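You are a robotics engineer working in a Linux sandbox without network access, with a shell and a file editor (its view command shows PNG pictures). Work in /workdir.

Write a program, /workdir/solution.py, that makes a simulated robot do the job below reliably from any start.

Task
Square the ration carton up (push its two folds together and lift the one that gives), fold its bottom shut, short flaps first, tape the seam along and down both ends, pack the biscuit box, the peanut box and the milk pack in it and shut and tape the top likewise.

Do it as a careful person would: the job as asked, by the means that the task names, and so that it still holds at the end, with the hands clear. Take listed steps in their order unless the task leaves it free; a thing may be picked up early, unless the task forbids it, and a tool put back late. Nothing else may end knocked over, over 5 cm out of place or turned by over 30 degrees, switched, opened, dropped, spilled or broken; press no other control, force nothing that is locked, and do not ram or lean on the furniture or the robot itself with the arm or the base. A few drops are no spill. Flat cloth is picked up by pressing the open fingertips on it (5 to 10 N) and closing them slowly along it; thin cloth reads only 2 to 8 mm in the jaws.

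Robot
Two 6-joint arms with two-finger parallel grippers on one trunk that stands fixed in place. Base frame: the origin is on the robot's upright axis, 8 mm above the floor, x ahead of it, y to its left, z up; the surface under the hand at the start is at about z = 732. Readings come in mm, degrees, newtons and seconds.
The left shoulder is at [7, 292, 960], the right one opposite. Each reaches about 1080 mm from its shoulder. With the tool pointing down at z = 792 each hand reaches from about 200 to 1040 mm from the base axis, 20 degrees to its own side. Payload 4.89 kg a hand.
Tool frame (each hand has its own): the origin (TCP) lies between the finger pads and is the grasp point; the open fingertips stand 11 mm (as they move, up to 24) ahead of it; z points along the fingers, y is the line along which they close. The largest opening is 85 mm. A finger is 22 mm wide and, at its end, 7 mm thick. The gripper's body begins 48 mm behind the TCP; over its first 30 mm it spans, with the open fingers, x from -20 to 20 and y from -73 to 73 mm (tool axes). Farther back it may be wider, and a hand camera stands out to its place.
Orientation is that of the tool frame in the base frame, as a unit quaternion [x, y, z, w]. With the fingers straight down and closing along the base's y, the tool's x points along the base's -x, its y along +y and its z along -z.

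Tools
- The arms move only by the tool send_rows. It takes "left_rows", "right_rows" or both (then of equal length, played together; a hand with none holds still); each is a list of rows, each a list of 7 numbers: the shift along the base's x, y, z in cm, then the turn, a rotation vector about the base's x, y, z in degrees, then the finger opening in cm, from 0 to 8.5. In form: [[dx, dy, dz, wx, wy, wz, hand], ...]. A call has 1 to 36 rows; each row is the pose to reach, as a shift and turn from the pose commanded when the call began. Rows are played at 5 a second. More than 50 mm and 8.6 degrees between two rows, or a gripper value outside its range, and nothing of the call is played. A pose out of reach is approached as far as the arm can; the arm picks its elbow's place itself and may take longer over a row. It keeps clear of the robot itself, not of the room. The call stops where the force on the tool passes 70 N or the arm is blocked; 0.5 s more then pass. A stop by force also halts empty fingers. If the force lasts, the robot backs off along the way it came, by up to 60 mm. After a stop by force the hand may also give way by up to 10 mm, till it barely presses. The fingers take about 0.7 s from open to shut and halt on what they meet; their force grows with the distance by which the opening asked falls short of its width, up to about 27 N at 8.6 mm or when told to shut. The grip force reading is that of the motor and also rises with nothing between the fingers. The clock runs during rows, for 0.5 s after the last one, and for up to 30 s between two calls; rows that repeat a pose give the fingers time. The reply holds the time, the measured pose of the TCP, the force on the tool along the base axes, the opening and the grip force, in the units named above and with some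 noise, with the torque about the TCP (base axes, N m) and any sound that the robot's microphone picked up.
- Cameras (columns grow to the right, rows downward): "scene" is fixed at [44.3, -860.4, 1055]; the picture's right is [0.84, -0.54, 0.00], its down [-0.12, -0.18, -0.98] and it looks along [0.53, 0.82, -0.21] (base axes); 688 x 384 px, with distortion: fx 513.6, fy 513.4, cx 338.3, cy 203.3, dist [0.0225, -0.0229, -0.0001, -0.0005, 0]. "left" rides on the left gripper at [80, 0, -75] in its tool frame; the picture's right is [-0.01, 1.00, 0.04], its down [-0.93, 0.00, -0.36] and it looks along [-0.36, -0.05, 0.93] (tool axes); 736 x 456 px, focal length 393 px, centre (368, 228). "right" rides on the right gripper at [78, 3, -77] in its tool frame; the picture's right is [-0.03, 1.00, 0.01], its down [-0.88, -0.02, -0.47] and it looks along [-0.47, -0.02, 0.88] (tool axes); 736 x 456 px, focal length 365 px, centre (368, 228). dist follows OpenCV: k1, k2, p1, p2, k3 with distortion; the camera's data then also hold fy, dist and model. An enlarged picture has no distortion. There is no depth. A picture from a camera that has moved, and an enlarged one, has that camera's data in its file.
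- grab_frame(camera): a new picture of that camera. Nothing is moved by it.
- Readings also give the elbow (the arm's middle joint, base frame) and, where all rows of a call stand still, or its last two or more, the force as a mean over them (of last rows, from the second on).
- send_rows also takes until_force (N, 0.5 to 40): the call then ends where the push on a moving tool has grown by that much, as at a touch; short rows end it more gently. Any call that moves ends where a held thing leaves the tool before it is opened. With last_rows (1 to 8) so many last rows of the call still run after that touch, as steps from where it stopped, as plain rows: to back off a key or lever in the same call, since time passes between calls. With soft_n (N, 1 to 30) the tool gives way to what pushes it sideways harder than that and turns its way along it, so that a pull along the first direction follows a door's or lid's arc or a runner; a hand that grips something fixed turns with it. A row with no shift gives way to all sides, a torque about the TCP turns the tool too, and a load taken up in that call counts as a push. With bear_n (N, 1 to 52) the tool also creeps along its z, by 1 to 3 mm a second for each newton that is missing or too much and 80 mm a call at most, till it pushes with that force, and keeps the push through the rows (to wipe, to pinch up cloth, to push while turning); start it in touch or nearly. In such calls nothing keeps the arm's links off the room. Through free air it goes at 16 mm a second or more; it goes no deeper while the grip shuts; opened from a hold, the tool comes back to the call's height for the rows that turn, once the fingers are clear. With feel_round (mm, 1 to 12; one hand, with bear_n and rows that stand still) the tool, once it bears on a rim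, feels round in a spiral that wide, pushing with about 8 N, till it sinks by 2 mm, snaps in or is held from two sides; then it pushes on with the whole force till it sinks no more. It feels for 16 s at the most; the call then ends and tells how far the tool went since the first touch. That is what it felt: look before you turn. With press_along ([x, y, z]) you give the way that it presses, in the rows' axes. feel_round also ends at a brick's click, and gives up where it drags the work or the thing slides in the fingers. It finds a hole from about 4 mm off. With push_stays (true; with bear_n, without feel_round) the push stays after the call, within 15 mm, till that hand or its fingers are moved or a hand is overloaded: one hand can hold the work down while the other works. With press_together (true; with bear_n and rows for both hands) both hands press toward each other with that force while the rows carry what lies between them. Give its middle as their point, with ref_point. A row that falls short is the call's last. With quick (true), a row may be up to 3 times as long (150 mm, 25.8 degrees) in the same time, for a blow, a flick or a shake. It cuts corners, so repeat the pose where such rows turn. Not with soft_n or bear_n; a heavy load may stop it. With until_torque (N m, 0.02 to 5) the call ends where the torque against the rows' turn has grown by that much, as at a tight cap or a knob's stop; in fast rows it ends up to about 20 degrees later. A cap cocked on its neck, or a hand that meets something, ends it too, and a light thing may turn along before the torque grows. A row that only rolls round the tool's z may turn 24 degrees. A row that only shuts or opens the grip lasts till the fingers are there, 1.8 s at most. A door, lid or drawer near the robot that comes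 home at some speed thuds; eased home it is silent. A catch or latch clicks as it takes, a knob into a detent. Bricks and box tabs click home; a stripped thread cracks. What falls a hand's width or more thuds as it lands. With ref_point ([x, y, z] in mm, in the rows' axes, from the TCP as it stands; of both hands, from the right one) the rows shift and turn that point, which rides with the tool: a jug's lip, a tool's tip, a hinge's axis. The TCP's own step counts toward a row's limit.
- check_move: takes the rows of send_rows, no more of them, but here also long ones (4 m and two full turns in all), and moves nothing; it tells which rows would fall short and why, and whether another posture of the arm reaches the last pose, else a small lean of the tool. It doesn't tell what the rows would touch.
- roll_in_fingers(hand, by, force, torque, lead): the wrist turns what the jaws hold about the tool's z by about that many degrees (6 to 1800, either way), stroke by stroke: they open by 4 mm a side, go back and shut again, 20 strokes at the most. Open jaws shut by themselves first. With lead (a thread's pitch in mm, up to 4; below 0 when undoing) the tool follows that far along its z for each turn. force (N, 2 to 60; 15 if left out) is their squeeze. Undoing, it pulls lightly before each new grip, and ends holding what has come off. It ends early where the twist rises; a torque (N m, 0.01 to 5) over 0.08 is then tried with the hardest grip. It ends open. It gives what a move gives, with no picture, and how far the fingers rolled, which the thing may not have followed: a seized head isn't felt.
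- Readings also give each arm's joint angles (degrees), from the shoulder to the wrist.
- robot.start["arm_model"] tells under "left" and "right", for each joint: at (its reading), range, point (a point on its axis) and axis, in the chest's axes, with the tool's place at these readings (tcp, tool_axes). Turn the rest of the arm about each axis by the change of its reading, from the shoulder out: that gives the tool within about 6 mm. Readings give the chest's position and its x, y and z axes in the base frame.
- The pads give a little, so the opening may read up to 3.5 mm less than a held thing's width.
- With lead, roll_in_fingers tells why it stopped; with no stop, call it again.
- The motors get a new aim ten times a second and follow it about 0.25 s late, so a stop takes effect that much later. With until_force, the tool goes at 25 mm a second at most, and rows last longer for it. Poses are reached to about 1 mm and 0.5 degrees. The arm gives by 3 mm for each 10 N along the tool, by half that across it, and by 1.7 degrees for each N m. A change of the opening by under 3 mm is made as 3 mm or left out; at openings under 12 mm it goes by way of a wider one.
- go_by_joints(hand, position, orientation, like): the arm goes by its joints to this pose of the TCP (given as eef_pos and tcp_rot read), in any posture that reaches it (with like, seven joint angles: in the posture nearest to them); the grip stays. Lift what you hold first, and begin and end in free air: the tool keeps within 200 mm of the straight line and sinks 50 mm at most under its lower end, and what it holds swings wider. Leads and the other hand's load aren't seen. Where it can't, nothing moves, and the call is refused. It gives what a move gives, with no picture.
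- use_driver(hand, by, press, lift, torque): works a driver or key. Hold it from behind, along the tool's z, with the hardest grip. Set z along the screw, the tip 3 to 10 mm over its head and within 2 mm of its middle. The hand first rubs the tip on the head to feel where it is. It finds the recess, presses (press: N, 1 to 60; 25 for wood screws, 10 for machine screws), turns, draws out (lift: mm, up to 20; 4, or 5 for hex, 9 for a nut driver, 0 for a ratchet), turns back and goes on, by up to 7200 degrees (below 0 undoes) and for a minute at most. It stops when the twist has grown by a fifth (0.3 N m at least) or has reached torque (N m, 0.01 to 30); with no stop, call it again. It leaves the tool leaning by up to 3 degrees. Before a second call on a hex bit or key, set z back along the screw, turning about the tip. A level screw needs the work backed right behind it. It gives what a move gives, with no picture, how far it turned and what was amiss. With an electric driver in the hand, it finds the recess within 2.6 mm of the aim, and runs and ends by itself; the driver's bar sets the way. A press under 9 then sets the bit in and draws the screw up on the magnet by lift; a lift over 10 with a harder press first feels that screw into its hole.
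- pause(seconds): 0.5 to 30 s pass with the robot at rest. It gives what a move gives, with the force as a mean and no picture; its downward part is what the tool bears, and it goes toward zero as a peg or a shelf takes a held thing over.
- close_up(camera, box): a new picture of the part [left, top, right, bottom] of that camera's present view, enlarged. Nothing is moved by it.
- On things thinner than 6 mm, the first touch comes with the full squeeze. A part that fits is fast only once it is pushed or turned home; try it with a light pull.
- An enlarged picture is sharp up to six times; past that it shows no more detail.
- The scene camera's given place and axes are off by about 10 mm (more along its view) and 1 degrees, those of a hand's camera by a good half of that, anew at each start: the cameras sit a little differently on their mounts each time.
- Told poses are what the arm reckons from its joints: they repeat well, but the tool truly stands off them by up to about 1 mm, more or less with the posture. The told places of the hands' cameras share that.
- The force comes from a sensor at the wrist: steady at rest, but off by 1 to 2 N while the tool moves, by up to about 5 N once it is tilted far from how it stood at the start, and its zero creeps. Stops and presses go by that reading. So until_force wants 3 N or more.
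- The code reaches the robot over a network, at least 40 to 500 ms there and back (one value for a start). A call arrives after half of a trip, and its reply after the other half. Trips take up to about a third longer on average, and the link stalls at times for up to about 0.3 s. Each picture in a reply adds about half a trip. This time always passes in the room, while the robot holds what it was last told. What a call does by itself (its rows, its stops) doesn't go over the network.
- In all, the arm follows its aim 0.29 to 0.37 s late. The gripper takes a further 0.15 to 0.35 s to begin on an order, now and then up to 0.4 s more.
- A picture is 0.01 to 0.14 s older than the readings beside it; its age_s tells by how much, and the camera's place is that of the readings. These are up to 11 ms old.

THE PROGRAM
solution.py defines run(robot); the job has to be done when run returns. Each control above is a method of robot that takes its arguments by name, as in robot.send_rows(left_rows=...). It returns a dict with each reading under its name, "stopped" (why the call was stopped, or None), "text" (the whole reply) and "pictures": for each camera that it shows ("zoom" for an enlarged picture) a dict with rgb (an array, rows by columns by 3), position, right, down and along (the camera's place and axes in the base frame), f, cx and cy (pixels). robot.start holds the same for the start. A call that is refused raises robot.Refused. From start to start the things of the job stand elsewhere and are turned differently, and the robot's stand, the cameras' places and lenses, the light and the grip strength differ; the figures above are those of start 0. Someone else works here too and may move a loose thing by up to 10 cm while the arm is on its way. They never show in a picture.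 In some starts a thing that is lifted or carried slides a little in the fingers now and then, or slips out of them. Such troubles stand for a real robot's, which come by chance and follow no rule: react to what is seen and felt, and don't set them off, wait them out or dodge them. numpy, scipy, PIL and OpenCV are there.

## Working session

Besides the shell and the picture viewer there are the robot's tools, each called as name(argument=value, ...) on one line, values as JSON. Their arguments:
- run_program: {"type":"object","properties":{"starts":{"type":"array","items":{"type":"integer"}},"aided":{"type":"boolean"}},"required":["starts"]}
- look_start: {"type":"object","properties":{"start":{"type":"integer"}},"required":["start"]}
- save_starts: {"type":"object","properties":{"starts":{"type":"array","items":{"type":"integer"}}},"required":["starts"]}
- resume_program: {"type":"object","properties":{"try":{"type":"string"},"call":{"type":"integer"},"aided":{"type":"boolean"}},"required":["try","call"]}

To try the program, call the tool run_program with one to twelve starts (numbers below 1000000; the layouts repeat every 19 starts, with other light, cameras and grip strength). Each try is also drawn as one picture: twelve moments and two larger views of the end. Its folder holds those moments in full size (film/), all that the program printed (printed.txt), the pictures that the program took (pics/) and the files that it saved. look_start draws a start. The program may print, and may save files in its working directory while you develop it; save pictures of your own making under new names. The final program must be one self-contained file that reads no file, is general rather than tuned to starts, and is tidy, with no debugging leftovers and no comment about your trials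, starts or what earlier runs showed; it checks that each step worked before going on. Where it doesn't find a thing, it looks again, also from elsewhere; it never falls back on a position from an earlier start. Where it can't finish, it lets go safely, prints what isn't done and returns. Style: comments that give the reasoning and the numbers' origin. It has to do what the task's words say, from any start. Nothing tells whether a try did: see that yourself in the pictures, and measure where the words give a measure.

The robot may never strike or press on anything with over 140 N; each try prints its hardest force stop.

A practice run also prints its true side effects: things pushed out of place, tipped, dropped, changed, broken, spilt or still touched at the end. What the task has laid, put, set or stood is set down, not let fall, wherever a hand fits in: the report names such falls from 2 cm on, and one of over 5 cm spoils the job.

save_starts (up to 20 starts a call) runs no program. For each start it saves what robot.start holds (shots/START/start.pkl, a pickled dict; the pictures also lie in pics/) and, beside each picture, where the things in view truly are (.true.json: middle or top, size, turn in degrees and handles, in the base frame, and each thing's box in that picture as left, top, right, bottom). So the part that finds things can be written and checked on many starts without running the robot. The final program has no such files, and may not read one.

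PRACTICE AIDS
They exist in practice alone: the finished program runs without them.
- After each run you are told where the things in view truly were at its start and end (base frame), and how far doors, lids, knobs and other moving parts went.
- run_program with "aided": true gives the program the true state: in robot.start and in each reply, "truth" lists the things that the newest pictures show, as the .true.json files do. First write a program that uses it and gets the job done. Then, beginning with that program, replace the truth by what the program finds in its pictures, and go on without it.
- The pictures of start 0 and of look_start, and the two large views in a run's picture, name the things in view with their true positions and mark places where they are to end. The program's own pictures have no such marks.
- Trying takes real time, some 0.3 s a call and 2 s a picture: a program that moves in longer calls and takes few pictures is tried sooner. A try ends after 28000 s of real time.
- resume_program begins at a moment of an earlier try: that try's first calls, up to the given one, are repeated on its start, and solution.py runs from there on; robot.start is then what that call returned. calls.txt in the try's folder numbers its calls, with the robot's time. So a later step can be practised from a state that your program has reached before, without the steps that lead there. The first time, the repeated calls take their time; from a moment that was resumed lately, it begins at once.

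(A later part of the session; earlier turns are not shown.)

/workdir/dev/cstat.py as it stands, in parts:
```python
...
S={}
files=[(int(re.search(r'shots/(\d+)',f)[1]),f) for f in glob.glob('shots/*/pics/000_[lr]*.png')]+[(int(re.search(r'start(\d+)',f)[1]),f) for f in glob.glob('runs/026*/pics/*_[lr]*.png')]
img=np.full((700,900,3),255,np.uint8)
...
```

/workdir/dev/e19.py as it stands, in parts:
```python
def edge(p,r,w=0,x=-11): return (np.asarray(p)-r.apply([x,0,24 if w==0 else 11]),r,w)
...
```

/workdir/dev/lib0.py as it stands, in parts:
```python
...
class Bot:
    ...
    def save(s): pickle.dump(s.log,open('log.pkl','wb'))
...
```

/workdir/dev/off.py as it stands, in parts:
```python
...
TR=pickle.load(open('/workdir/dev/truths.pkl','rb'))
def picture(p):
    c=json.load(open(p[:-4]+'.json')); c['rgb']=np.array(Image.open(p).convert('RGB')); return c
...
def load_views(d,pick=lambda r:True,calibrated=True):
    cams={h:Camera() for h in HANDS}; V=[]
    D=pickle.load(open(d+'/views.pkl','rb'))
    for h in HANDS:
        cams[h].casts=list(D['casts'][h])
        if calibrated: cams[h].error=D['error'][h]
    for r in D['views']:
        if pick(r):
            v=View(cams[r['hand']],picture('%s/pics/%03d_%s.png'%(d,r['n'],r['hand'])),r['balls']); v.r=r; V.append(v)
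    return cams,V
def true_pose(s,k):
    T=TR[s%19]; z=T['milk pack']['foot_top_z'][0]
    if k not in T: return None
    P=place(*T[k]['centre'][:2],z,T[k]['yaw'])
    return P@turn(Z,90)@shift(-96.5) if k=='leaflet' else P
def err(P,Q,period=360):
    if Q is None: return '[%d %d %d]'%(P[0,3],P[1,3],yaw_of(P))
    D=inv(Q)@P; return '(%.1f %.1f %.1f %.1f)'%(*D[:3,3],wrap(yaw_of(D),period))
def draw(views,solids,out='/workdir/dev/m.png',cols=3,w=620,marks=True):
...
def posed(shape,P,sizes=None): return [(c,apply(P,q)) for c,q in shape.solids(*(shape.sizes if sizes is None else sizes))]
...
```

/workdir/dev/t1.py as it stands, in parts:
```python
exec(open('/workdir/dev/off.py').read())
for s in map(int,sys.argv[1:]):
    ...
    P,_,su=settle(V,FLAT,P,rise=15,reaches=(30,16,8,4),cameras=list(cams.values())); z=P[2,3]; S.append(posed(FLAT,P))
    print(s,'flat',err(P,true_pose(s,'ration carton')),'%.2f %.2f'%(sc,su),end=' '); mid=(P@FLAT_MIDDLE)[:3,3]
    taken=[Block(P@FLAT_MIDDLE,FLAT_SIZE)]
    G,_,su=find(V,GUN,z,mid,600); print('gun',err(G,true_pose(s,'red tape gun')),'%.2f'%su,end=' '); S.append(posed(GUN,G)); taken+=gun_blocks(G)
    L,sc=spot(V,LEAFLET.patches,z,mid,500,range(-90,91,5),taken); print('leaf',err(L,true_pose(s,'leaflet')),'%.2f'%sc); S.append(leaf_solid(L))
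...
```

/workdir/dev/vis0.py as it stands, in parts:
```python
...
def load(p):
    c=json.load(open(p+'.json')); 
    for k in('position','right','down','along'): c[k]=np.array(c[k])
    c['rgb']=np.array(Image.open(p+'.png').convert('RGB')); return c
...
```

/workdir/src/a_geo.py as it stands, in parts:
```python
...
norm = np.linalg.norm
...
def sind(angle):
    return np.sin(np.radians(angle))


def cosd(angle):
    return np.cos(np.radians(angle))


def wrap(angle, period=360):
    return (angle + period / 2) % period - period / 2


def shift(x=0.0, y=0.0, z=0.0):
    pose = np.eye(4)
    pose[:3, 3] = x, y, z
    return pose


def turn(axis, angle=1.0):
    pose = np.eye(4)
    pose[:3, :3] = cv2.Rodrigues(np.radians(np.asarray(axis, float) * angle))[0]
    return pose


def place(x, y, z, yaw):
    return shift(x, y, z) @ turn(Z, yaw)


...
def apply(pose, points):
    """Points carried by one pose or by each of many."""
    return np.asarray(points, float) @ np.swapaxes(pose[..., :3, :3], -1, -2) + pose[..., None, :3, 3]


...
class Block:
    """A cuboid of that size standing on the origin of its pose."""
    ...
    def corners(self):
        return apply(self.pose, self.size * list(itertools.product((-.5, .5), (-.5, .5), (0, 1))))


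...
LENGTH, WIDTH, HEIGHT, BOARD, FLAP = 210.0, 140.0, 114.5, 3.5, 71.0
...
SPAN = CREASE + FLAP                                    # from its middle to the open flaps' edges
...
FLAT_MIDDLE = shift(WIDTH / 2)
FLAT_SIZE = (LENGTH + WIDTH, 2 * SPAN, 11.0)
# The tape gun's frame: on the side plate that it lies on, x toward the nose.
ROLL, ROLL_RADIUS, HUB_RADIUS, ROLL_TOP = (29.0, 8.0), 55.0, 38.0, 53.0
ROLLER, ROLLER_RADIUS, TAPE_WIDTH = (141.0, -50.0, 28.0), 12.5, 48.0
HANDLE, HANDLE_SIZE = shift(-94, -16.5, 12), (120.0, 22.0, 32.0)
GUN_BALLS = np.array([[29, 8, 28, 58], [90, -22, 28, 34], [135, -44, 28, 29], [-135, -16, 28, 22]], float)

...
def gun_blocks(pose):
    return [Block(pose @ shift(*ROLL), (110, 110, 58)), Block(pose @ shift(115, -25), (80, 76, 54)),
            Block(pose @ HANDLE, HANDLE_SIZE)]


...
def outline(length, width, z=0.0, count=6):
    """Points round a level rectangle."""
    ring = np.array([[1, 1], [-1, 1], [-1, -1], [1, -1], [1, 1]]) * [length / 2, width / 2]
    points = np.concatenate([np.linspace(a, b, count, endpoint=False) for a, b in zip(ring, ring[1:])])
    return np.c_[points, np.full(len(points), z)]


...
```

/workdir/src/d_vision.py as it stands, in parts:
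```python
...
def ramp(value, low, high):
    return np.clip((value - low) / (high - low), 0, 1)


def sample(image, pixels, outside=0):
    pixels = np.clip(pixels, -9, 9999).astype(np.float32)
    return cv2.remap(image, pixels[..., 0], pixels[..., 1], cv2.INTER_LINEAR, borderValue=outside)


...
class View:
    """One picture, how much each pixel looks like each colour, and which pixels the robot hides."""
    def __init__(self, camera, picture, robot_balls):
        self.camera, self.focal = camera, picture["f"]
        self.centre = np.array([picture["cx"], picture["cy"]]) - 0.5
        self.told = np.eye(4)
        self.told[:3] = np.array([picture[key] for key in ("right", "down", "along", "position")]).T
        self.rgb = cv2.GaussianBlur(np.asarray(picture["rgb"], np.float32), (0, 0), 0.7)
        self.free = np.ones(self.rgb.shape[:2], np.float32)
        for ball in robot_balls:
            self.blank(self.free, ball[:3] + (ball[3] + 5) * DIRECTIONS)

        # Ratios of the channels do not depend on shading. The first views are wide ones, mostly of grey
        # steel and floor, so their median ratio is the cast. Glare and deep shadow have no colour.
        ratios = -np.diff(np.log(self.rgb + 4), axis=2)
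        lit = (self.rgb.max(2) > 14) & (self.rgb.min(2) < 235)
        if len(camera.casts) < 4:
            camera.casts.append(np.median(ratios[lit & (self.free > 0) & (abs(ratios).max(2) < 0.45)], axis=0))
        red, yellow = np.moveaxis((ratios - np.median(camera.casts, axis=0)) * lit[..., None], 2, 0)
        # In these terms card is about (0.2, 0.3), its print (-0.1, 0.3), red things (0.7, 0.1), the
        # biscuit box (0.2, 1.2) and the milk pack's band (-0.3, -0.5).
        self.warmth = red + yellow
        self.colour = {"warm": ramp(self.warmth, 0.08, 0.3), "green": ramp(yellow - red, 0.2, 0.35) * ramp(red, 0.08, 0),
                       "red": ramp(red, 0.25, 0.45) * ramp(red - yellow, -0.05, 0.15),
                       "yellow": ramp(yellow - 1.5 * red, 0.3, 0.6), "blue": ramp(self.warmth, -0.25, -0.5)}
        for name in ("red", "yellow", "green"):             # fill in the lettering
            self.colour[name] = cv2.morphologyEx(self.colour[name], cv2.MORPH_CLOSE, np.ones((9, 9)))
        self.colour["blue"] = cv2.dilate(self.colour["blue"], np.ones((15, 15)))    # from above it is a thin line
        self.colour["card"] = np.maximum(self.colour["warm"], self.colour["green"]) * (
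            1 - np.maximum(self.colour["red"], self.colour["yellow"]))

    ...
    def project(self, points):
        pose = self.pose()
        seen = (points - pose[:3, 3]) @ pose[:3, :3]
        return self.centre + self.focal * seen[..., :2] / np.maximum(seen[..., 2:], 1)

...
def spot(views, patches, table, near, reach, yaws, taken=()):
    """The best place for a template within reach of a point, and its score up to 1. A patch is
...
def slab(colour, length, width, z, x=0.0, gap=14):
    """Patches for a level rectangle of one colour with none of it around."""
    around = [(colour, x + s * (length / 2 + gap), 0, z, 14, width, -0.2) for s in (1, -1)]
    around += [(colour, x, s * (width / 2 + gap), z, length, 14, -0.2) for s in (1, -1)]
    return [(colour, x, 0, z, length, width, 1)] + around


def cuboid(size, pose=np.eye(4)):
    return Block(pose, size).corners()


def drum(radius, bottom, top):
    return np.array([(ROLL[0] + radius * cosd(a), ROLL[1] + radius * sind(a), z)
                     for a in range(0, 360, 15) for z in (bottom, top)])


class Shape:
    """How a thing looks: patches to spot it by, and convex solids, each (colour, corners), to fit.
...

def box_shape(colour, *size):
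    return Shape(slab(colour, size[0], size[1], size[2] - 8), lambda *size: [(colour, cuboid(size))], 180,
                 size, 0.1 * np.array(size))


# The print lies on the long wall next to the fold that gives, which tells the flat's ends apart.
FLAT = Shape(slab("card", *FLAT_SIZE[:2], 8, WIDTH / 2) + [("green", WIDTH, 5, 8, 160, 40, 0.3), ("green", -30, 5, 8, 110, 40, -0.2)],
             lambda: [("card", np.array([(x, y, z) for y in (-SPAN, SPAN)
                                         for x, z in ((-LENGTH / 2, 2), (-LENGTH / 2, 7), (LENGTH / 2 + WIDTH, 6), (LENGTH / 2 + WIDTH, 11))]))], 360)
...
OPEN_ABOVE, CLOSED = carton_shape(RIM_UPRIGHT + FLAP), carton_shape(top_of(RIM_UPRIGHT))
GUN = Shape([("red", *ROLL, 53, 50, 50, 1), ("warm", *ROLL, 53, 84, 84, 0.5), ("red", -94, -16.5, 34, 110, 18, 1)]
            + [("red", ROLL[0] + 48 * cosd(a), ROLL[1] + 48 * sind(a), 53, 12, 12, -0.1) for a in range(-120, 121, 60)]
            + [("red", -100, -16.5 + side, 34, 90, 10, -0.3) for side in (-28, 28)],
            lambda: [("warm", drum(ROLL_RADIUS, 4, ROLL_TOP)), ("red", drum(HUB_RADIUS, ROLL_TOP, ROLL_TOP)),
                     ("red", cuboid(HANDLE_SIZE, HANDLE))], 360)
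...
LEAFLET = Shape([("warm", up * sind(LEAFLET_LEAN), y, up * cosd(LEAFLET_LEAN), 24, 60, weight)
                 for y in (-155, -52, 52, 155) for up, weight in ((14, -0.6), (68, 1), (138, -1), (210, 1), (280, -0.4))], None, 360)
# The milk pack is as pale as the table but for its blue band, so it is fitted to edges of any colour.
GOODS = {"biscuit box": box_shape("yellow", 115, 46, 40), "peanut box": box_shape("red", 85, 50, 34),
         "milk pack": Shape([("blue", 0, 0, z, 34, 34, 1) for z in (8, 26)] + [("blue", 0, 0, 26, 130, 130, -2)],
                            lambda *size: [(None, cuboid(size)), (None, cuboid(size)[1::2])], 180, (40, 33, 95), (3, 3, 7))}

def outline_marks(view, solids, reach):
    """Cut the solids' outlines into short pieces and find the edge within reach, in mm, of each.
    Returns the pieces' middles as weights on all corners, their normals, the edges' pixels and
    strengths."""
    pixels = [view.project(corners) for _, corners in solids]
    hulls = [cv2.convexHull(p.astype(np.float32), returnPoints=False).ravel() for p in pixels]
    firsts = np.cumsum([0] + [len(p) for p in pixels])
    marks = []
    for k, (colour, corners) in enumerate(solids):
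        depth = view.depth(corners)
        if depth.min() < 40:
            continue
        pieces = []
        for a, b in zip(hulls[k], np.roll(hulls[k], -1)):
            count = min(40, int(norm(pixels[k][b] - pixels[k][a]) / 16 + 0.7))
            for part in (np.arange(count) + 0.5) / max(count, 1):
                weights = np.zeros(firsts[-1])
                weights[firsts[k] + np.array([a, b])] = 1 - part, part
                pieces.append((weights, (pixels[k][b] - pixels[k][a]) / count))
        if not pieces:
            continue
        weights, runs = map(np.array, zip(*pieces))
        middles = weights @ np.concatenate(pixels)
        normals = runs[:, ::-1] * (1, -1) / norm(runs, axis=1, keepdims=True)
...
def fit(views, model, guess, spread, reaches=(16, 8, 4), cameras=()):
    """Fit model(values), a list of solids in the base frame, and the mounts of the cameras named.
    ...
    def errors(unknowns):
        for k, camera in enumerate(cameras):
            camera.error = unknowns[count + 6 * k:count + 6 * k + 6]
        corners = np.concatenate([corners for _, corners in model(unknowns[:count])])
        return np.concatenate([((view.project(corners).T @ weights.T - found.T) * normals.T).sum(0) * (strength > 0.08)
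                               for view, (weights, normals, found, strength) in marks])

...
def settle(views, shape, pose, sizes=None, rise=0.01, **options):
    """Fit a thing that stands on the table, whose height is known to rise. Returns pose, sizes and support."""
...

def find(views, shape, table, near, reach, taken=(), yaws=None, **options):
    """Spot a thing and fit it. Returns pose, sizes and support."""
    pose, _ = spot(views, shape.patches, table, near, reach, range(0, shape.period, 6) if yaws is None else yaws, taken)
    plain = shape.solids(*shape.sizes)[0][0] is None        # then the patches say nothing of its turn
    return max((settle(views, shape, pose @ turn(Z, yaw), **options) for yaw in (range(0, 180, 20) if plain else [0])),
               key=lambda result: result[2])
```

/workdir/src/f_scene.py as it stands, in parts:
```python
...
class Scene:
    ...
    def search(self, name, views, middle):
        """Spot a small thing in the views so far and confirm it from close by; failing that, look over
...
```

```bash
cd /workdir && cat > dev/t2.py <<'E'
exec(open('/workdir/dev/off.py').read())
NM={'carton':'ration carton','gun':'red tape gun'}
TR[8].setdefault('ration carton',dict(centre=[331,-156,742],yaw=-62))
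for d in sys.argv[1:]:
    s=int(re.search(r'start(\d+)',d)[1]); D=pickle.load(open(d+'/views.pkl','rb'))
    print(s,open(d+'/printed.txt').read().strip().replace('\n','|')[:80],' '.join(k[:3]+err(P,true_pose(s,NM.get(k,k)),180 if k in GOODS else 360)+(str(np.round(D['sizes'][k]-TR[s%19][k]['size']).astype(int)) if k in GOODS else '') for k,P in D['pose'].items()))
E
python3 dev/t2.py runs/027_*; grep -h "# calib" runs/027_*/log.txt; grep "#" runs/027_start0/log.txt | cut -c1-90 | head -24; grep -h "reach\|stopped" runs/027_*/log.txt | cut -c1-30,90-250
```

```text
0 real 155 car(-0.2 -0.6 1.5 0.2) lea(1.5 -8.8 1.5 2.0) gun(6.6 2.0 1.5 0.7) bis(-0.9 -1.0 1.5 0.8)[ 2 -1 -2] pea(2.1 1.5 1.5 -0.1)[ 2  1 -4] mil(-0.3 -4.1 1.5 -87.2)[-7  7  0]
12 real 104 car(1.2 0.0 -0.1 0.2) lea(-0.1 -6.8 -0.1 1.0) gun(8.2 0.1 -0.1 1.9) bis(-0.2 0.2 -0.1 -0.3)[-4  0  4] pea(-0.9 0.8 -0.1 0.1)[0 0 2] mil(-142.9 47.3 -0.1 70.6)[  6  11 -14]
16 real 82 car(-0.1 0.6 0.1 -0.2) lea(2.5 -10.3 0.1 1.0) gun(8.3 0.7 0.1 2.1) bis(-1.9 0.4 0.1 0.1)[-4 -1  4] pea(0.5 -1.6 0.1 -0.6)[ 0 -2  2] mil(0.7 -1.0 0.1 -89.5)[-9  5  3]
3 real 90 car(-0.4 -0.0 1.2 -0.2) lea(5.3 -11.2 1.2 3.0) gun(7.6 0.8 1.2 1.3) bis(0.4 1.8 1.2 -0.1)[-3  0  2] pea(1.4 -0.7 1.2 -0.3)[-1 -3  2] mil(2.2 -0.3 1.2 -0.4)[-1 -1  3]
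5 real 88 car(-0.7 0.2 -0.9 0.4) lea[1026 -159 14] gun[943 -566 68] bis(-0.9 -0.4 -0.9 0.0)[ 1 -1  1] pea(0.5 -0.6 -0.9 0.3)[0 0 2] mil(-0.1 25.7 -0.9 0.8)[ -3 -16   2]
8 real 96 car(-0.2 -0.8 1.3 0.3) lea(3.1 -9.2 1.3 3.0) gun(7.5 -0.1 1.3 1.3) bis(-1.3 -0.9 1.3 -0.4)[-1 -1  1] pea(-0.5 -0.4 1.3 0.6)[-1 -1 -1] mil(-0.6 1.0 1.3 -0.2)[-1 -1 -1]
16 # calibrate 0.83 (401 -167 732.5 -78.8) [[-5.0, 1.8, 1.8, 0.4, -0.4, -0.5], [1.5, 3.3, 6.4, -0.2, 0.4, 0.3]]
16 # calibrate 0.80 (508 -123 733.9 -130.8) [[-2.9, 5.3, -8.3, -0.1, -0.1, 0.4], [-1.4, -4.0, -3.5, -0.0, -0.3, -0.1]]
16 # calibrate 0.80 (502 -210 739.1 -113.2) [[-0.6, 6.5, -0.8, -0.2, 0.2, 0.2], [-2.5, -1.3, 0.4, -0.4, -0.3, -0.0]]
16 # calibrate 0.79 (454 -103 750.2 -116.2) [[-1.7, -0.1, 2.4, 0.1, -0.1, -0.0], [-0.3, 2.8, 4.0, -0.3, 0.3, -0.2]]
16 # calibrate 0.79 (781 -179 743.1 -97.6) [[-3.9, 1.8, 4.3, 0.4, -0.1, 0.5], [0.6, 2.5, -13.0, -0.2, 0.6, 0.4]]
16 # calibrate 0.78 (330 -156 742.3 -61.7) [[-2.2, 1.3, -0.8, 0.0, -0.3, -0.2], [0.2, -2.6, 5.7, -0.4, 0.1, 0.2]]
4 # spot <lambda>/survey (404 -162 738.0 -78.0) 0.55
7 # spot <lambda>/survey (404 -162 738.0 -78.0) 0.55
16 # calibrate 0.83 (401 -167 732.5 -78.8) [[-5.0, 1.8, 1.8, 0.4, -0.4, -0.5], [1.5, 3.3, 
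19 # spot <lambda>/survey (689 -218 732.5 -3.0) 0.73
19 # spot <lambda>/search (479 -614 732.5 30.0) 0.58
25 # spot <lambda>/find (473 -620 732.5 30.0) 0.73
25 # find <lambda>/locate (473 -616 732.5 32.7) [] 0.74
25 # spot <lambda>/search (341 46 732.5 10.0) 0.54
31 # spot <lambda>/find (335 34 732.5 18.0) 0.45
31 # find <lambda>/locate (342 37 732.5 13.5) [119.4  44.4  38.6] 0.46
33 # spot <lambda>/search (347 64 732.5 170.0) 0.28
39 # spot <lambda>/find (335 34 732.5 12.0) 0.45
39 # find <lambda>/locate (342 36 732.5 13.6) [119.2  41.6  39.4] 0.48
41 # spot <lambda>/search (347 28 732.5 10.0) 0.27
47 # spot <lambda>/find (335 34 732.5 12.0) 0.47
47 # find <lambda>/locate (341 39 732.5 13.8) [120.1  46.3  38.7] 0.52
47 # spot <lambda>/search (449 118 732.5 0.0) 0.55
53 # spot <lambda>/find (437 106 732.5 144.0) 0.35
53 # find <lambda>/locate (434 99 732.5 145.0) [67.9 49.9 36.9] 0.10
55 # spot <lambda>/search (329 34 732.5 10.0) 0.28
61 # spot <lambda>/find (455 118 732.5 0.0) 0.36
61 # find <lambda>/locate (455 116 732.5 11.9) [90.4 53.  30.5] 0.73
61 # spot <lambda>/search (77 130 732.5 40.0) 0.37
67 # spot <lambda>/find (89 22 732.5 36.0) 0.02
```

```bash
cd /workdir
cat > dev/t3.py <<'E'
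exec(open('/workdir/dev/off.py').read())
V=[]
for d,lo,hi in (('runs/027_start0',26,31),('runs/027_start0',48,53),('runs/027_start5',38,44)):
    s=int(re.search(r'start(\d+)',d)[1]); _,v=load_views(d,lambda r:lo<=r['n']<=hi)
    for x in v: x.s=s
    V+=v[-3:]
draw(V,lambda v:[posed(sh,true_pose(v.s,k),TR[v.s][k]['size']) for k,sh in GOODS.items()])
E
python3 dev/t3.py
```

```text
Traceback (most recent call last):
  File "/workdir/dev/t3.py", line 4, in <module>
    s=int(re.search(r'start(\d+)',d)[1]); _,v=load_views(d,lambda r:lo<=r['n']<=hi)
                                              ~~~~~~~~~~^^^^^^^^^^^^^^^^^^^^^^^^^^^
  File "<string>", line 24, in load_views
  File "<string>", line 7, in picture
FileNotFoundError: [Errno 2] No such file or directory: 'runs/027_start0/pics/027_left.json'
```

View /workdir/dev/m.png

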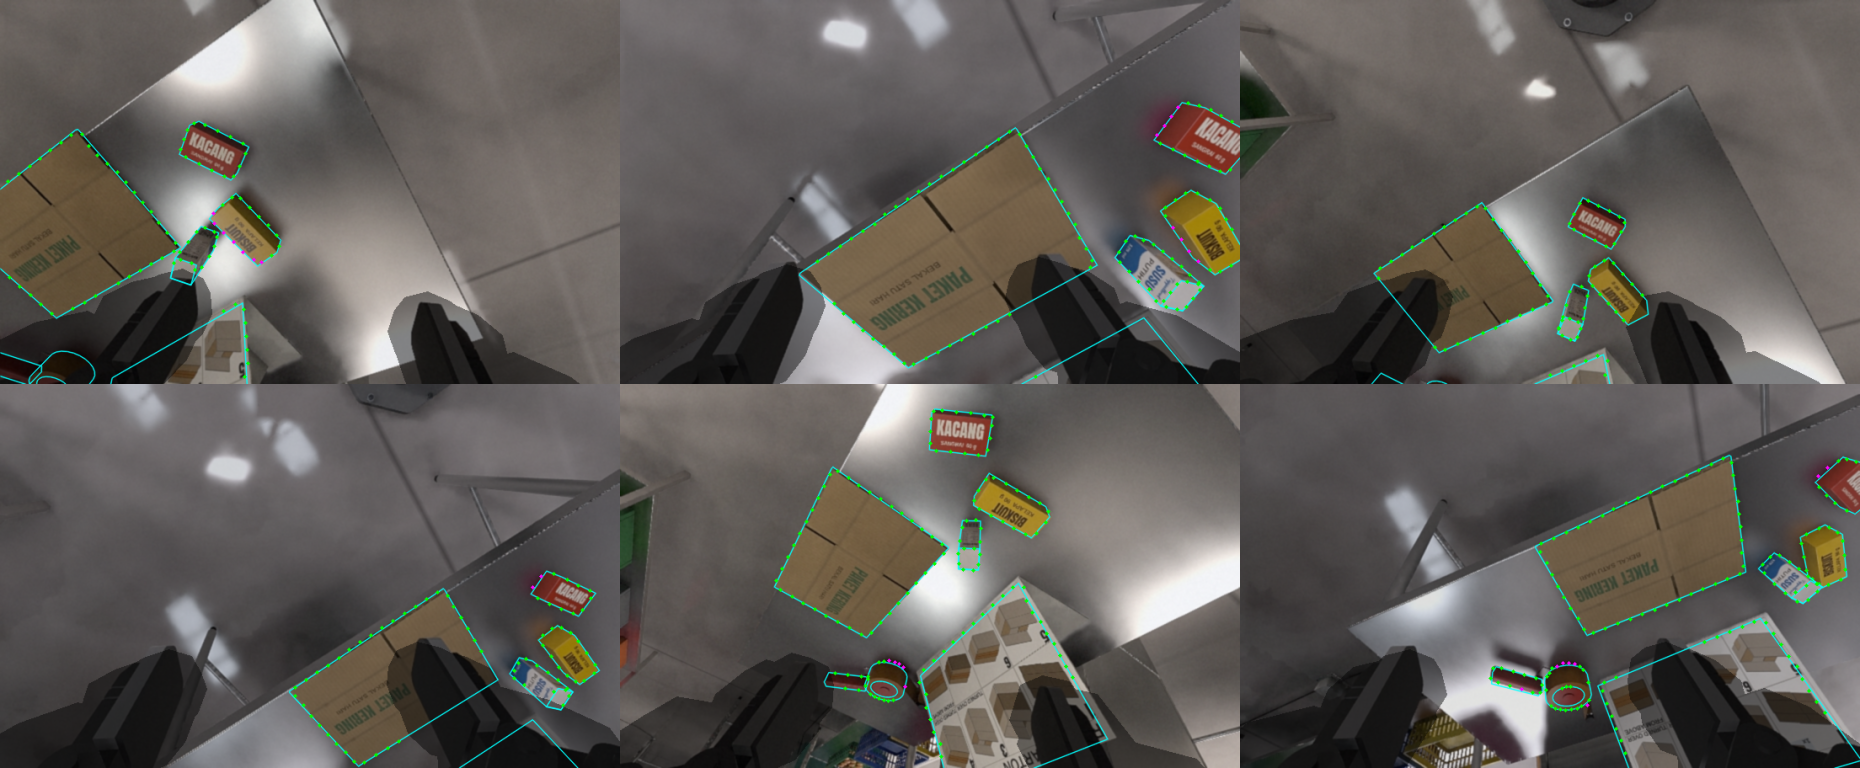

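```bash
cd /workdir && ls runs/027_start0/pics | grep png | tr '\n' ' '; echo; python3 -c "
import pickle
print([(r['n'],r['hand'][0]) for r in pickle.load(open('runs/027_start0/views.pkl','rb'))['views']])"; ls runs/027_start5/pics | grep png | tr '\n' ' '; df -h /workdir | tail -1
```

```text
000_left.png 000_right.png 000_scene.png 003_left.png 004_right.png 007_left.png 008_right.png 011_left.png 012_right.png 014_left.png 015_right.png 018_left.png 019_right.png 022_left.png 023_right.png 026_right.png 028_right.png 031_right.png 033_left.png 036_left.png 038_left.png 041_left.png 043_left.png 046_left.png 048_left.png 051_right.png 053_left.png 056_left.png 058_left.png 061_left.png 063_left.png 066_left.png 068_left.png 071_left.png 073_left.png 076_left.png 078_left.png 081_left.png 083_left.png 086_left.png 088_left.png 091_left.png 093_left.png 096_right.png 098_left.png 101_left.png 103_left.png 
[(3, 'l'), (4, 'r'), (6, 'l'), (7, 'r'), (9, 'l'), (10, 'r'), (12, 'l'), (13, 'r'), (15, 'l'), (16, 'r'), (18, 'l'), (19, 'r'), (21, 'r'), (23, 'r'), (25, 'r'), (27, 'l'), (29, 'l'), (31, 'l'), (33, 'l'), (35, 'l'), (37, 'l'), (39, 'l'), (41, 'r'), (43, 'l'), (45, 'l'), (47, 'l'), (49, 'l'), (51, 'l'), (53, 'l'), (55, 'l'), (57, 'l'), (59, 'l'), (61, 'l'), (63, 'l'), (65, 'l'), (67, 'l'), (69, 'l'), (71, 'l'), (73, 'l'), (75, 'l'), (77, 'r'), (79, 'l'), (81, 'l'), (83, 'l')]
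000_left.png 000_right.png 000_scene.png 003_left.png 004_right.png 007_left.png 008_right.png 011_left.png 012_right.png 014_left.png 015_right.png 018_left.png 019_right.png 023_left.png 024_right.png 027_right.png 029_right.png 032_right.png 034_left.png 037_left.png 039_left.png 042_left.png 044_left.png 047_left.png 049_left.png 052_left.png 054_left.png /dev/vda        252G  1.9G   80G   3% /
```

```bash
cd /workdir && python3 - <<'E'
p='dev/off.py'; s=open(p).read()
s=s.replace("""    for r in D['views']:
        if pick(r):
            v=View(cams[r['hand']],picture('%s/pics/%03d_%s.png'%(d,r['n'],r['hand'])),r['balls'])""","""    files=sorted(glob.glob(d+'/pics/*_[lr]*.png'),key=lambda f:int(os.path.basename(f).split('_')[0]))[-len(D['views']):]
    for r,f in zip(D['views'],files):
        assert r['hand'] in f
        if pick(r):
            v=View(cams[r['hand']],picture(f),r['balls'])""")
s=s.replace("def picture(p):","TR[8].setdefault('ration carton',dict(centre=[331,-156,742],yaw=-62))\ndef picture(p):")
open(p,'w').write(s)
E
python3 dev/t3.py
```

```text
(no output)
```

View /workdir/dev/m.png

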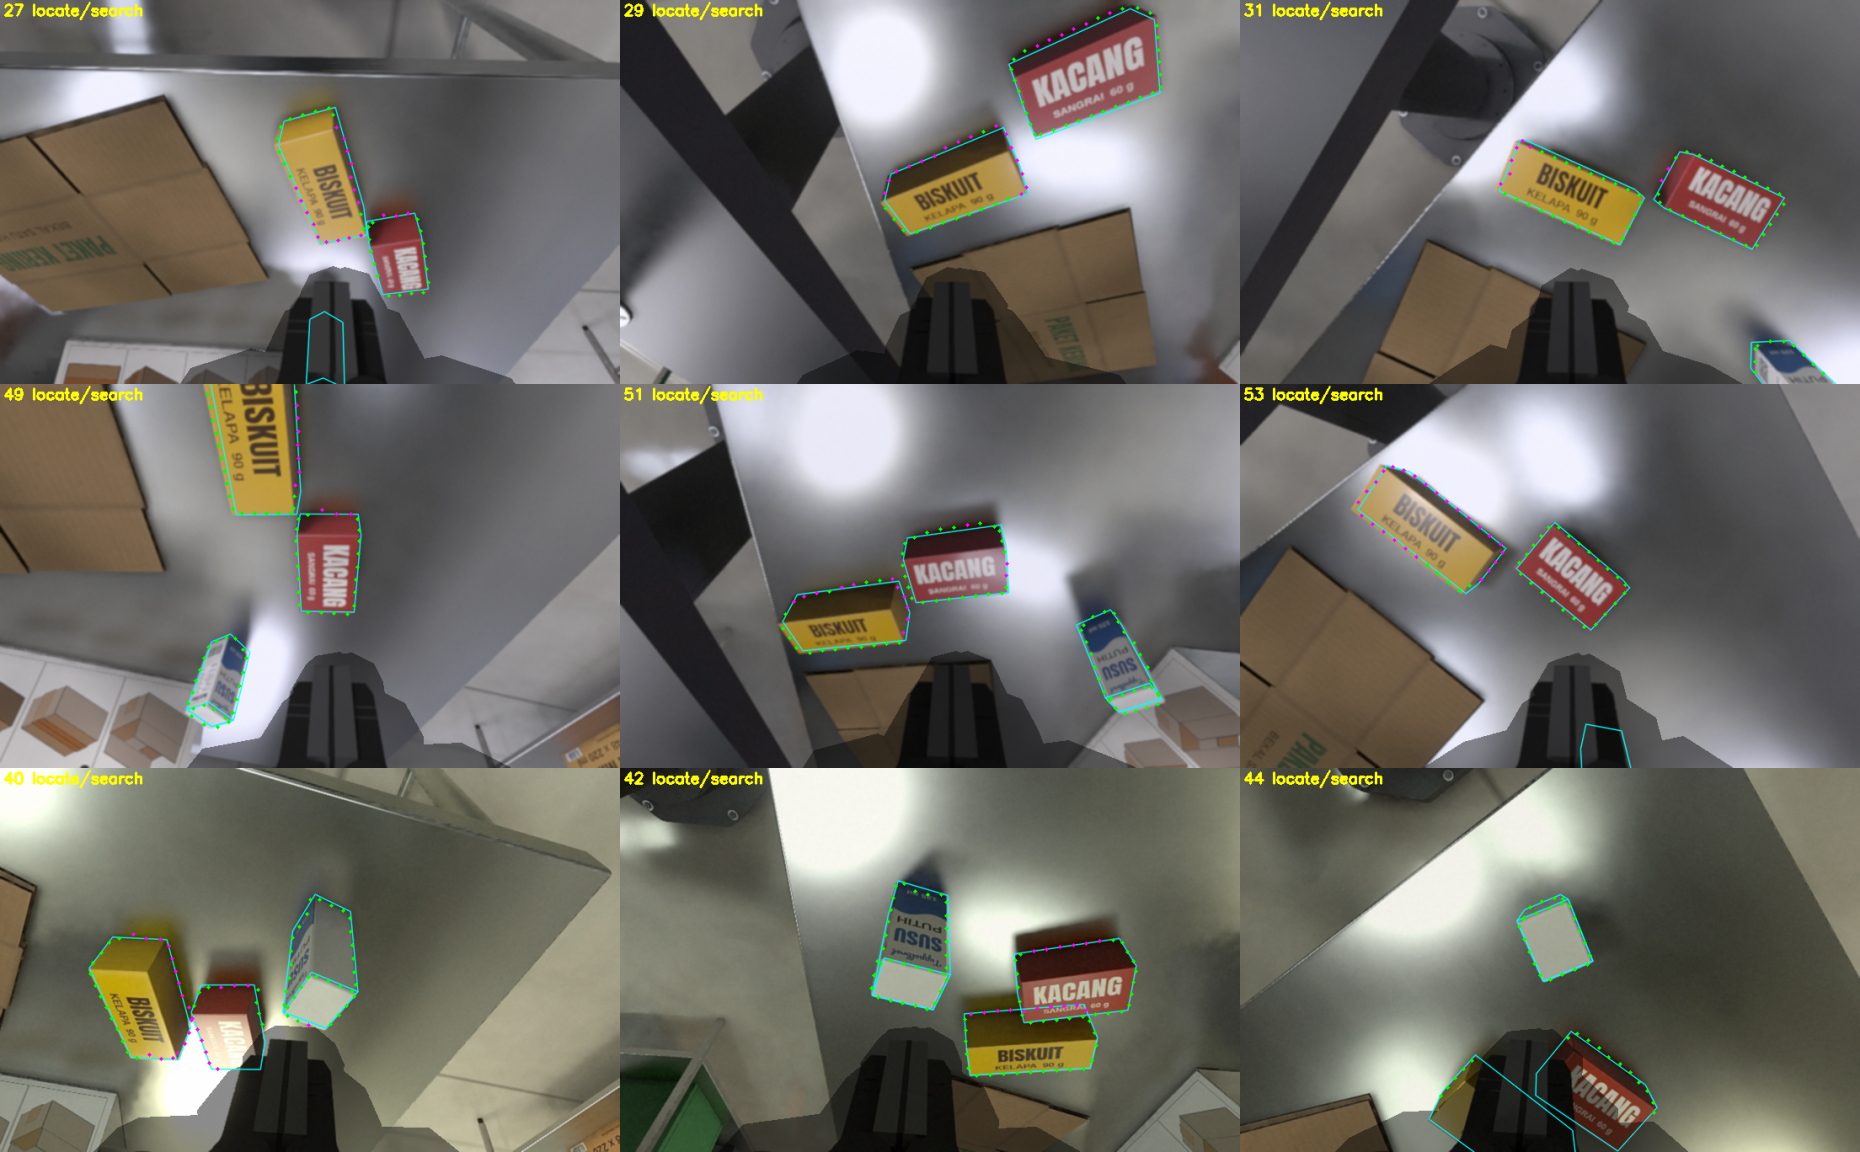

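```bash
cd /workdir && python3 - <<'E'
p='/workdir/src/d_vision.py'; s=open(p).read()
s=s.replace('''            count = min(40, int(norm(pixels[k][b] - pixels[k][a]) / 16 + 0.7))
''','''            # The table mirrors a wall, so the wall's foot shows no edge.
            at_foot = np.ptp(corners[:, 2]) > 25 and corners[[a, b], 2].max() < corners[:, 2].min() + 1
            count = 0 if at_foot else min(40, int(norm(pixels[k][b] - pixels[k][a]) / 16 + 0.7))
''')
s=s.replace('''def box_shape(colour, *size):
    return Shape(slab(colour, size[0], size[1], size[2] - 8), lambda *size: [(colour, cuboid(size))], 180,
                 size, 0.1 * np.array(size))
''','''def box_shape(patches, colour, *size):
    """Glare can bleach a box, but the rim of its top always shows. Sizes vary by some percent."""
    return Shape(patches, lambda *size: [(colour, cuboid(size)), (None, cuboid(size)[1::2])], 180, size, 0.06 * np.array(size))
''')
a=s.index('GOODS = {'); b=s.index('def outline_marks')
s=s[:a]+'''GOODS = {"biscuit box": box_shape(slab("yellow", 115, 46, 34), "warm", 115, 46, 40),
         "peanut box": box_shape(slab("red", 85, 50, 28), "warm", 85, 50, 34),
         "milk pack": box_shape([("blue", 0, 0, z, 34, 34, 1) for z in (8, 26)] + [("blue", 0, 0, 26, 130, 130, -2)],
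                                None, 40, 33, 95)}


'''+s[b:]
a=s.index('def find(views')
s=s[:a]+'''def rim_guesses(views, pose, size):
    """A few poses and sizes near a first guess at which the picture changes most across a box's upper rim."""
    grid = np.array(list(itertools.product(range(-30, 31, 4), range(-30, 31, 4), (0.94, 1, 1.06), range(0, 180, 10))))
    inner, outer = (outline(size[0] + gap, size[1] + gap, count=5).reshape(4, 5, 3)[:, 1:].reshape(-1, 3) for gap in (-7, 7))
    x, y = np.vstack([inner, outer]).T[:2]
    cos, sin = cosd(grid[:, 3:]), sind(grid[:, 3:])
    points = apply(pose, np.dstack([grid[:, :1] + x * cos - y * sin, grid[:, 1:2] + x * sin + y * cos, grid[:, 2:3] * size[2] + 0 * x]))
    score = 0
    for view in views:
        pixels = view.project(points)
        shade = np.sqrt(sample(view.rgb, pixels)).reshape(-1, 2, 4, 4, 3)
        free = sample(view.free, pixels).reshape(-1, 2, 4, 4).min((1, 3))
        step = norm(shade[:, 0].mean(2) - shade[:, 1].mean(2), axis=2)
        # The top's border is of one plain colour all round.
        uneven = norm(shade[:, 0] - shade[:, 0].mean((1, 2), keepdims=True), axis=3).mean(2)
        score = score + (free * np.log((step + 1) / (uneven + 1))).sum(1)
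    guesses = []
    for _ in range(5):
        best = grid[score.argmax()]
        guesses.append((pose @ place(best[0], best[1], 0, best[3]), np.multiply(size, (1, 1, best[2]))))
        score[(abs(grid[:, :2] - best[:2]).max(1) < 7) & (abs(wrap(grid[:, 3] - best[3], 180)) < 25)] = -np.inf
    return guesses


def find(views, shape, table, near, reach, taken=(), yaws=None):
    """Spot a thing and fit it. Returns pose, sizes and support, which is 0 where its colour is missing."""
    pose, score = spot(views, shape.patches, table, near, reach, range(0, shape.period, 6) if yaws is None else yaws, taken)
    if score < 0.08:
        return pose, shape.sizes, 0.0
    if shape not in GOODS.values():
        return settle(views, shape, pose)
    return max((settle(views, shape, *guess, reaches=(7, 4)) for guess in rim_guesses(views, pose, shape.sizes)),
               key=lambda result: result[2] - abs(result[1] / shape.sizes - 1).max())


'''
open(p,'w').write(s)
E
cat > dev/t4.py <<'E'
exec(open('/workdir/dev/off.py').read())
# goods: refit from each triple of close views
for d in sys.argv[1:]:
    s=int(re.search(r'start(\d+)',d)[1]); cams,V=load_views(d); F=true_pose(s,'ration carton'); z=F[2,3]
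    settle(V[:10],FLAT,F,cameras=list(cams.values())); taken=[Block(F@FLAT_MIDDLE,FLAT_SIZE)]
    W=[v for v in V if 'locate' in v.r['tag']]; mid=(F@FLAT_MIDDLE)[:3,3]
    G,_=spot(V[:12],GUN.patches,z,mid,560,range(0,360,10),taken); taken+=gun_blocks(G)
    for k,sh in GOODS.items():
        Q=true_pose(s,k); P,sc=spot(V[:12],sh.patches,z,mid,560,range(0,180,10),taken); print(s,k[:4],'wide %d %.2f'%(norm(P[:3,3]-Q[:3,3]),sc),end=' ')
        for i in range(0,len(W),3):
            if norm(W[i+2].project(Q[:3,3]+30*Z)-(368,200))<130 and W[i].r['hand']=='left':
                P,sz,su=find(W[i:i+3],sh,z,Q[:3,3],130,taken); print(err(P,Q,180),np.round(sz-TR[s%19][k]['size']).astype(int),'%.2f'%su,end=' | ')
        print(); taken.append(Block(Q,TR[s%19][k]['size']))
E
python3 dev/t4.py runs/027_* | cut -c1-200
cat > dev/t5.py <<'E'
exec(open('/workdir/dev/off.py').read())
np.set_printoptions(precision=1,suppress=True,linewidth=200)
for d in sys.argv[1:]:
    s=int(re.search(r'start(\d+)',d)[1]); cams,V=load_views(d,lambda r:r['n']<=25); F=true_pose(s,'ration carton'); G=true_pose(s,'red tape gun')
    if G is None: continue
    settle(V[:10],FLAT,F,cameras=list(cams.values()))
    m=lambda v:[("warm",apply(G@shift(v[0],v[1]),drum(v[2],4,v[3]))),("red",apply(G@shift(v[0],v[1]),drum(v[4],v[3],v[3]))),("red",cuboid((v[6]-v[5],v[8],v[10]-v[9]),G@shift((v[5]+v[6])/2,v[7],v[9])))]
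    v,su=fit(V,m,(7,0,55,53,38,-147,-27,-17,22,12,44),np.full(11,8),reaches=(8,5,4,4)); print(s,v,'%.2f'%su)
E
python3 dev/t5.py runs/027_*
```

```text
0 bisc wide 1 0.53 (-1.4 -1.0 -0.0 0.4) [ 3  2 -1] 0.83 | (-0.8 -1.6 0.0 0.5) [2 2 0] 0.94 | (-0.4 -0.9 0.0 0.8) [ 2  2 -2] 0.84 | (-0.5 -1.1 0.0 0.7) [ 3  2 -2] 0.81 | (-1.5 -0.6 -0.0 0.8) [ 3  2 -1]
0 pean wide 4 0.58 (-1.1 -0.9 -0.0 -0.1) [ 1  0 -1] 0.74 | (-0.7 -1.3 -0.0 0.0) [ 1  1 -1] 0.82 | 
0 milk wide 167 0.31 
12 bisc wide 3 0.67 (-0.1 0.4 0.0 -0.1) [-1  0  4] 0.90 | (-0.2 0.6 0.0 -0.0) [-1  0  3] 0.96 | 
12 pean wide 1 0.56 (0.1 0.6 0.0 0.0) [-1 -1  3] 0.86 | 
12 milk wide 478 0.38 (-129.6 43.8 0.0 71.7) [2 3 4] 0.54 | 
16 bisc wide 4 0.61 (-1.7 0.1 0.0 0.3) [-2  0  4] 0.89 | 
16 pean wide 1 0.45 (0.6 -1.3 0.0 -0.5) [ 0 -1  2] 0.81 | 
16 milk wide 15 0.54 (0.6 -0.8 0.0 0.7) [-3 -1  4] 0.77 | 
3 bisc wide 1 0.66 (1.4 2.0 0.0 -0.1) [-1  1  3] 0.82 | 
3 pean wide 3 0.46 (0.9 -1.6 0.0 -0.4) [ 0 -1  3] 0.83 | (2.2 -0.7 0.0 -0.4) [ 0 -1  4] 0.71 | 
3 milk wide 12 0.34 (2.5 -0.9 0.0 -0.4) [-2 -1  4] 0.64 | 
5 bisc wide 5 0.62 (5.6 -0.7 0.0 0.1) [-11   0   0] 0.77 | 
5 pean wide 2 0.50 (0.0 0.7 0.0 0.3) [0 0 1] 0.77 | (-4.4 -0.6 0.0 0.2) [-10   1   0] 0.63 | 
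5 milk wide 13 0.56 (0.0 0.1 0.0 1.0) [-2  0  2] 0.71 | 
8 bisc wide 8 0.67 (-1.4 -0.7 0.0 0.0) [0 0 0] 0.97 | 
8 pean wide 6 0.52 (-0.4 0.3 -0.0 0.8) [-1  0  1] 0.93 | 
8 milk wide 15 0.54 (-0.8 0.8 0.0 -0.0) [-1 -1  0] 0.91 | 
0 [   6.6    2.6   54.1   53.    38.2 -150.7  -24.5  -15.3   19.6   12.    48.5] 0.58
12 [   7.3    1.5   53.9   54.6   37.9 -150.9  -22.1  -19.    19.    12.    43.3] 0.90
16 [   7.3    1.7   54.6   54.2   37.7 -150.7  -22.4  -18.3   20.    12.    42.4] 0.78
3 [   6.8    1.4   54.1   54.1   38.  -152.3  -23.8  -17.8   18.5   12.    42.2] 0.82
8 [   6.5    0.8   54.2   54.2   38.  -152.   -23.9  -18.4   18.8   12.    45.2] 0.83
```

```bash
cd /workdir && python3 - <<'E'
p='src/d_vision.py'; s=open(p).read()
s=s.replace('ramp(self.warmth, -0.25, -0.5)','ramp(self.warmth, -0.4, -0.7)')
s=s.replace('("red", -94, -16.5, 34, 110, 18, 1)','("red", *HANDLE[:2, 3], 34, 110, 18, 1)').replace('("red", -100, -16.5 + side,','("red", -95, HANDLE[1, 3] + side,')
s=s.replace('for y in (-155, -52, 52, 155)','for y in (-148, -46, 56, 158)')
open(p,'w').write(s)
p='src/a_geo.py'; s=open(p).read()
s=s.replace('(29.0, 8.0), 55.0, 38.0, 53.0','(36.0, 9.5), 54.5, 38.0, 54.0').replace('shift(-94, -16.5, 12), (120.0, 22.0, 32.0)','shift(-87, -18, 13), (127.0, 21.0, 30.0)')
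s=s.replace('[[29, 8, 28, 58], [90, -22, 28, 34], [135, -44, 28, 29], [-135, -16, 28, 22]]','[[36, 9, 28, 58], [95, -22, 28, 34], [135, -44, 28, 29], [-132, -18, 28, 22]]')
open(p,'w').write(s)
E
python3 dev/t4.py runs/027_* | grep milk | cut -c1-120
cat > dev/t6.py <<'E'
exec(open('/workdir/dev/off.py').read())
np.set_printoptions(precision=2,suppress=True,linewidth=200)
def project(self,points):
    pose=self.pose(); seen=(points-pose[:3,3])@pose[:3,:3]; q=seen[...,:2]/np.maximum(seen[...,2:],1); e=getattr(self.camera,'e',(0,0,0))
    return self.centre+e[1:]+self.focal*(1+e[0]/100)*q
View.project=project
for d in sys.argv[1:]:
    s=int(re.search(r'start(\d+)',d)[1]); cams,V=load_views(d,lambda r:r['n']<=45); F=true_pose(s,'ration carton')
    def m(v):
        cams['left'].e=v[6:9]; cams['right'].e=v[9:12]
        return [("card",apply(F@turn(Z,v[4]),[(x,y,z+v[5]) for y in(v[2],v[3]) for x,z in((v[0],2),(v[0],7),(v[1],6),(v[1],11))]))]+[(None,cuboid(TR[s][k]['size'],true_pose(s,k))[1::2]) for k in GOODS]
    v,su=fit(V,m,(-105,245,-126.5,126.5,0,0,0,0,0,0,0,0),np.full(12,5),reaches=(8,5,4,4),cameras=list(cams.values())); print(s,v,'%.2f'%su,cams['left'].error)
E
python3 dev/t6.py runs/027_*
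```

```text
0 milk wide 167 0.31 
12 milk wide 189 0.31 (-129.6 43.8 0.0 71.7) [2 3 4] 0.54 | 
16 milk wide 15 0.46 (0.6 -0.8 0.0 0.7) [-3 -1  4] 0.77 | 
3 milk wide 18 0.32 (32.1 122.6 0.0 58.5) [2 4 9] 0.36 | 
5 milk wide 15 0.49 (0.0 0.1 0.0 1.0) [-2  0  2] 0.71 | 
8 milk wide 15 0.51 (-0.8 0.8 0.0 -0.0) [-1 -1  0] 0.91 | 
0 [-102.9   241.95 -125.67  125.98    0.04    1.01    0.45    1.75   -0.35    0.99   -1.07    0.5 ] 0.84 [-0.89  1.61  6.44  0.48 -0.59 -0.2 ]
12 [-102.5   246.43 -127.51  127.01    0.27    0.52   -0.31    1.08   -1.54   -0.64    0.43   -2.31] 0.85 [-2.26  1.06 -6.22 -0.21 -0.    0.35]
16 [-103.12  245.17 -126.45  127.08   -0.16    0.71    0.05   -0.71   -4.46   -0.47    3.      1.64] 0.85 [ 0.35  1.32 -0.4  -0.12  0.04 -0.09]
3 [-103.25  243.1  -126.42  126.5    -0.08    0.39   -0.01   -0.4     0.67    0.14   -1.84    0.56] 0.83 [-5.16 -3.39  4.91 -0.17  0.12 -0.31]
5 [-103.88  242.51 -126.15  127.28    0.21   -0.73    0.16    1.79    1.19   -1.5     2.16   -2.11] 0.81 [-2.39  0.98  5.92  0.21  0.02  0.31]
8 [-102.44  244.78 -127.25  126.13    0.27    1.1     0.79   -0.08   -1.08    0.42   -1.48   -1.7 ] 0.81 [-1.43  0.13 -3.45  0.03 -0.38 -0.23]
```

```bash
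cd /workdir && python3 - <<'E'
p='src/d_vision.py'; s=open(p).read()
a=s.index('# The print lies on the long wall'); b=s.index('TUBE = ')
s=s[:a]+'''# The print lies on the long wall next to the fold that gives, which tells the flat's ends apart. The flat
# gapes by 2 degrees, and the boards stop just short of the creases.
FLAT_SECTION = ((-103, 2.5), (-103, 7.5), (244, 6.5), (244, 11.5))
FLAT = Shape(slab("card", *FLAT_SIZE[:2], 8, WIDTH / 2) + [("green", WIDTH, 5, 8, 160, 40, 0.3), ("green", -30, 5, 8, 110, 40, -0.2)],
             lambda: [("card", np.array([(x, y, z) for x, z in FLAT_SECTION for y in (-SPAN, SPAN)]))], 360)
'''+s[b:]
open(p,'w').write(s)
E
cat > dev/t7.py <<'E'
exec(open('/workdir/dev/off.py').read())
out=[]
for s in (0,12):
    cams,V=load_views('runs/027_start%d'%s,lambda r:r['n']<=19); F=true_pose(s,'ration carton'); z=F[2,3]
    taken=[Block(F@FLAT_MIDDLE,FLAT_SIZE)]+[Block(true_pose(s,k),TR[s][k]['size']) for k in list(GOODS)[:2]]
    P,sc=spot(V,GOODS['milk pack'].patches,z,F[:3,3],560,[0],taken); Q=true_pose(s,'milk pack'); print(P[:3,3],Q[:3,3],sc,spot(V,GOODS['milk pack'].patches,z,Q[:3,3],20,[0],taken)[1])
    for X_ in (P,Q):
        row=[]
        for v in V:
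            c=v.project(X_[:3,3]+15*Z); im=v.rgb*(0.5+0.5*v.free[...,None]); e=cv2.Canny((v.colour['blue']>0.5).astype(np.uint8)*255,50,100)>0; im[e]=(0,255,0)
            im=cv2.warpAffine(im,np.array([[1,0,60-c[0]],[0,1,60-c[1]]]),(120,120)); cv2.circle(im,(60,60),2,(255,0,0),-1); row.append(im)
        out.append(np.hstack(row))
Image.fromarray(np.vstack(out).astype(np.uint8)).save('dev/m.png')
E
python3 dev/t7.py
```

```text
[486. 109. 731.] [620.  25. 731.] 0.31867412 0.16211191
[623. 190. 734.] [530.  24. 734.] 0.31267142 0.25962093
```

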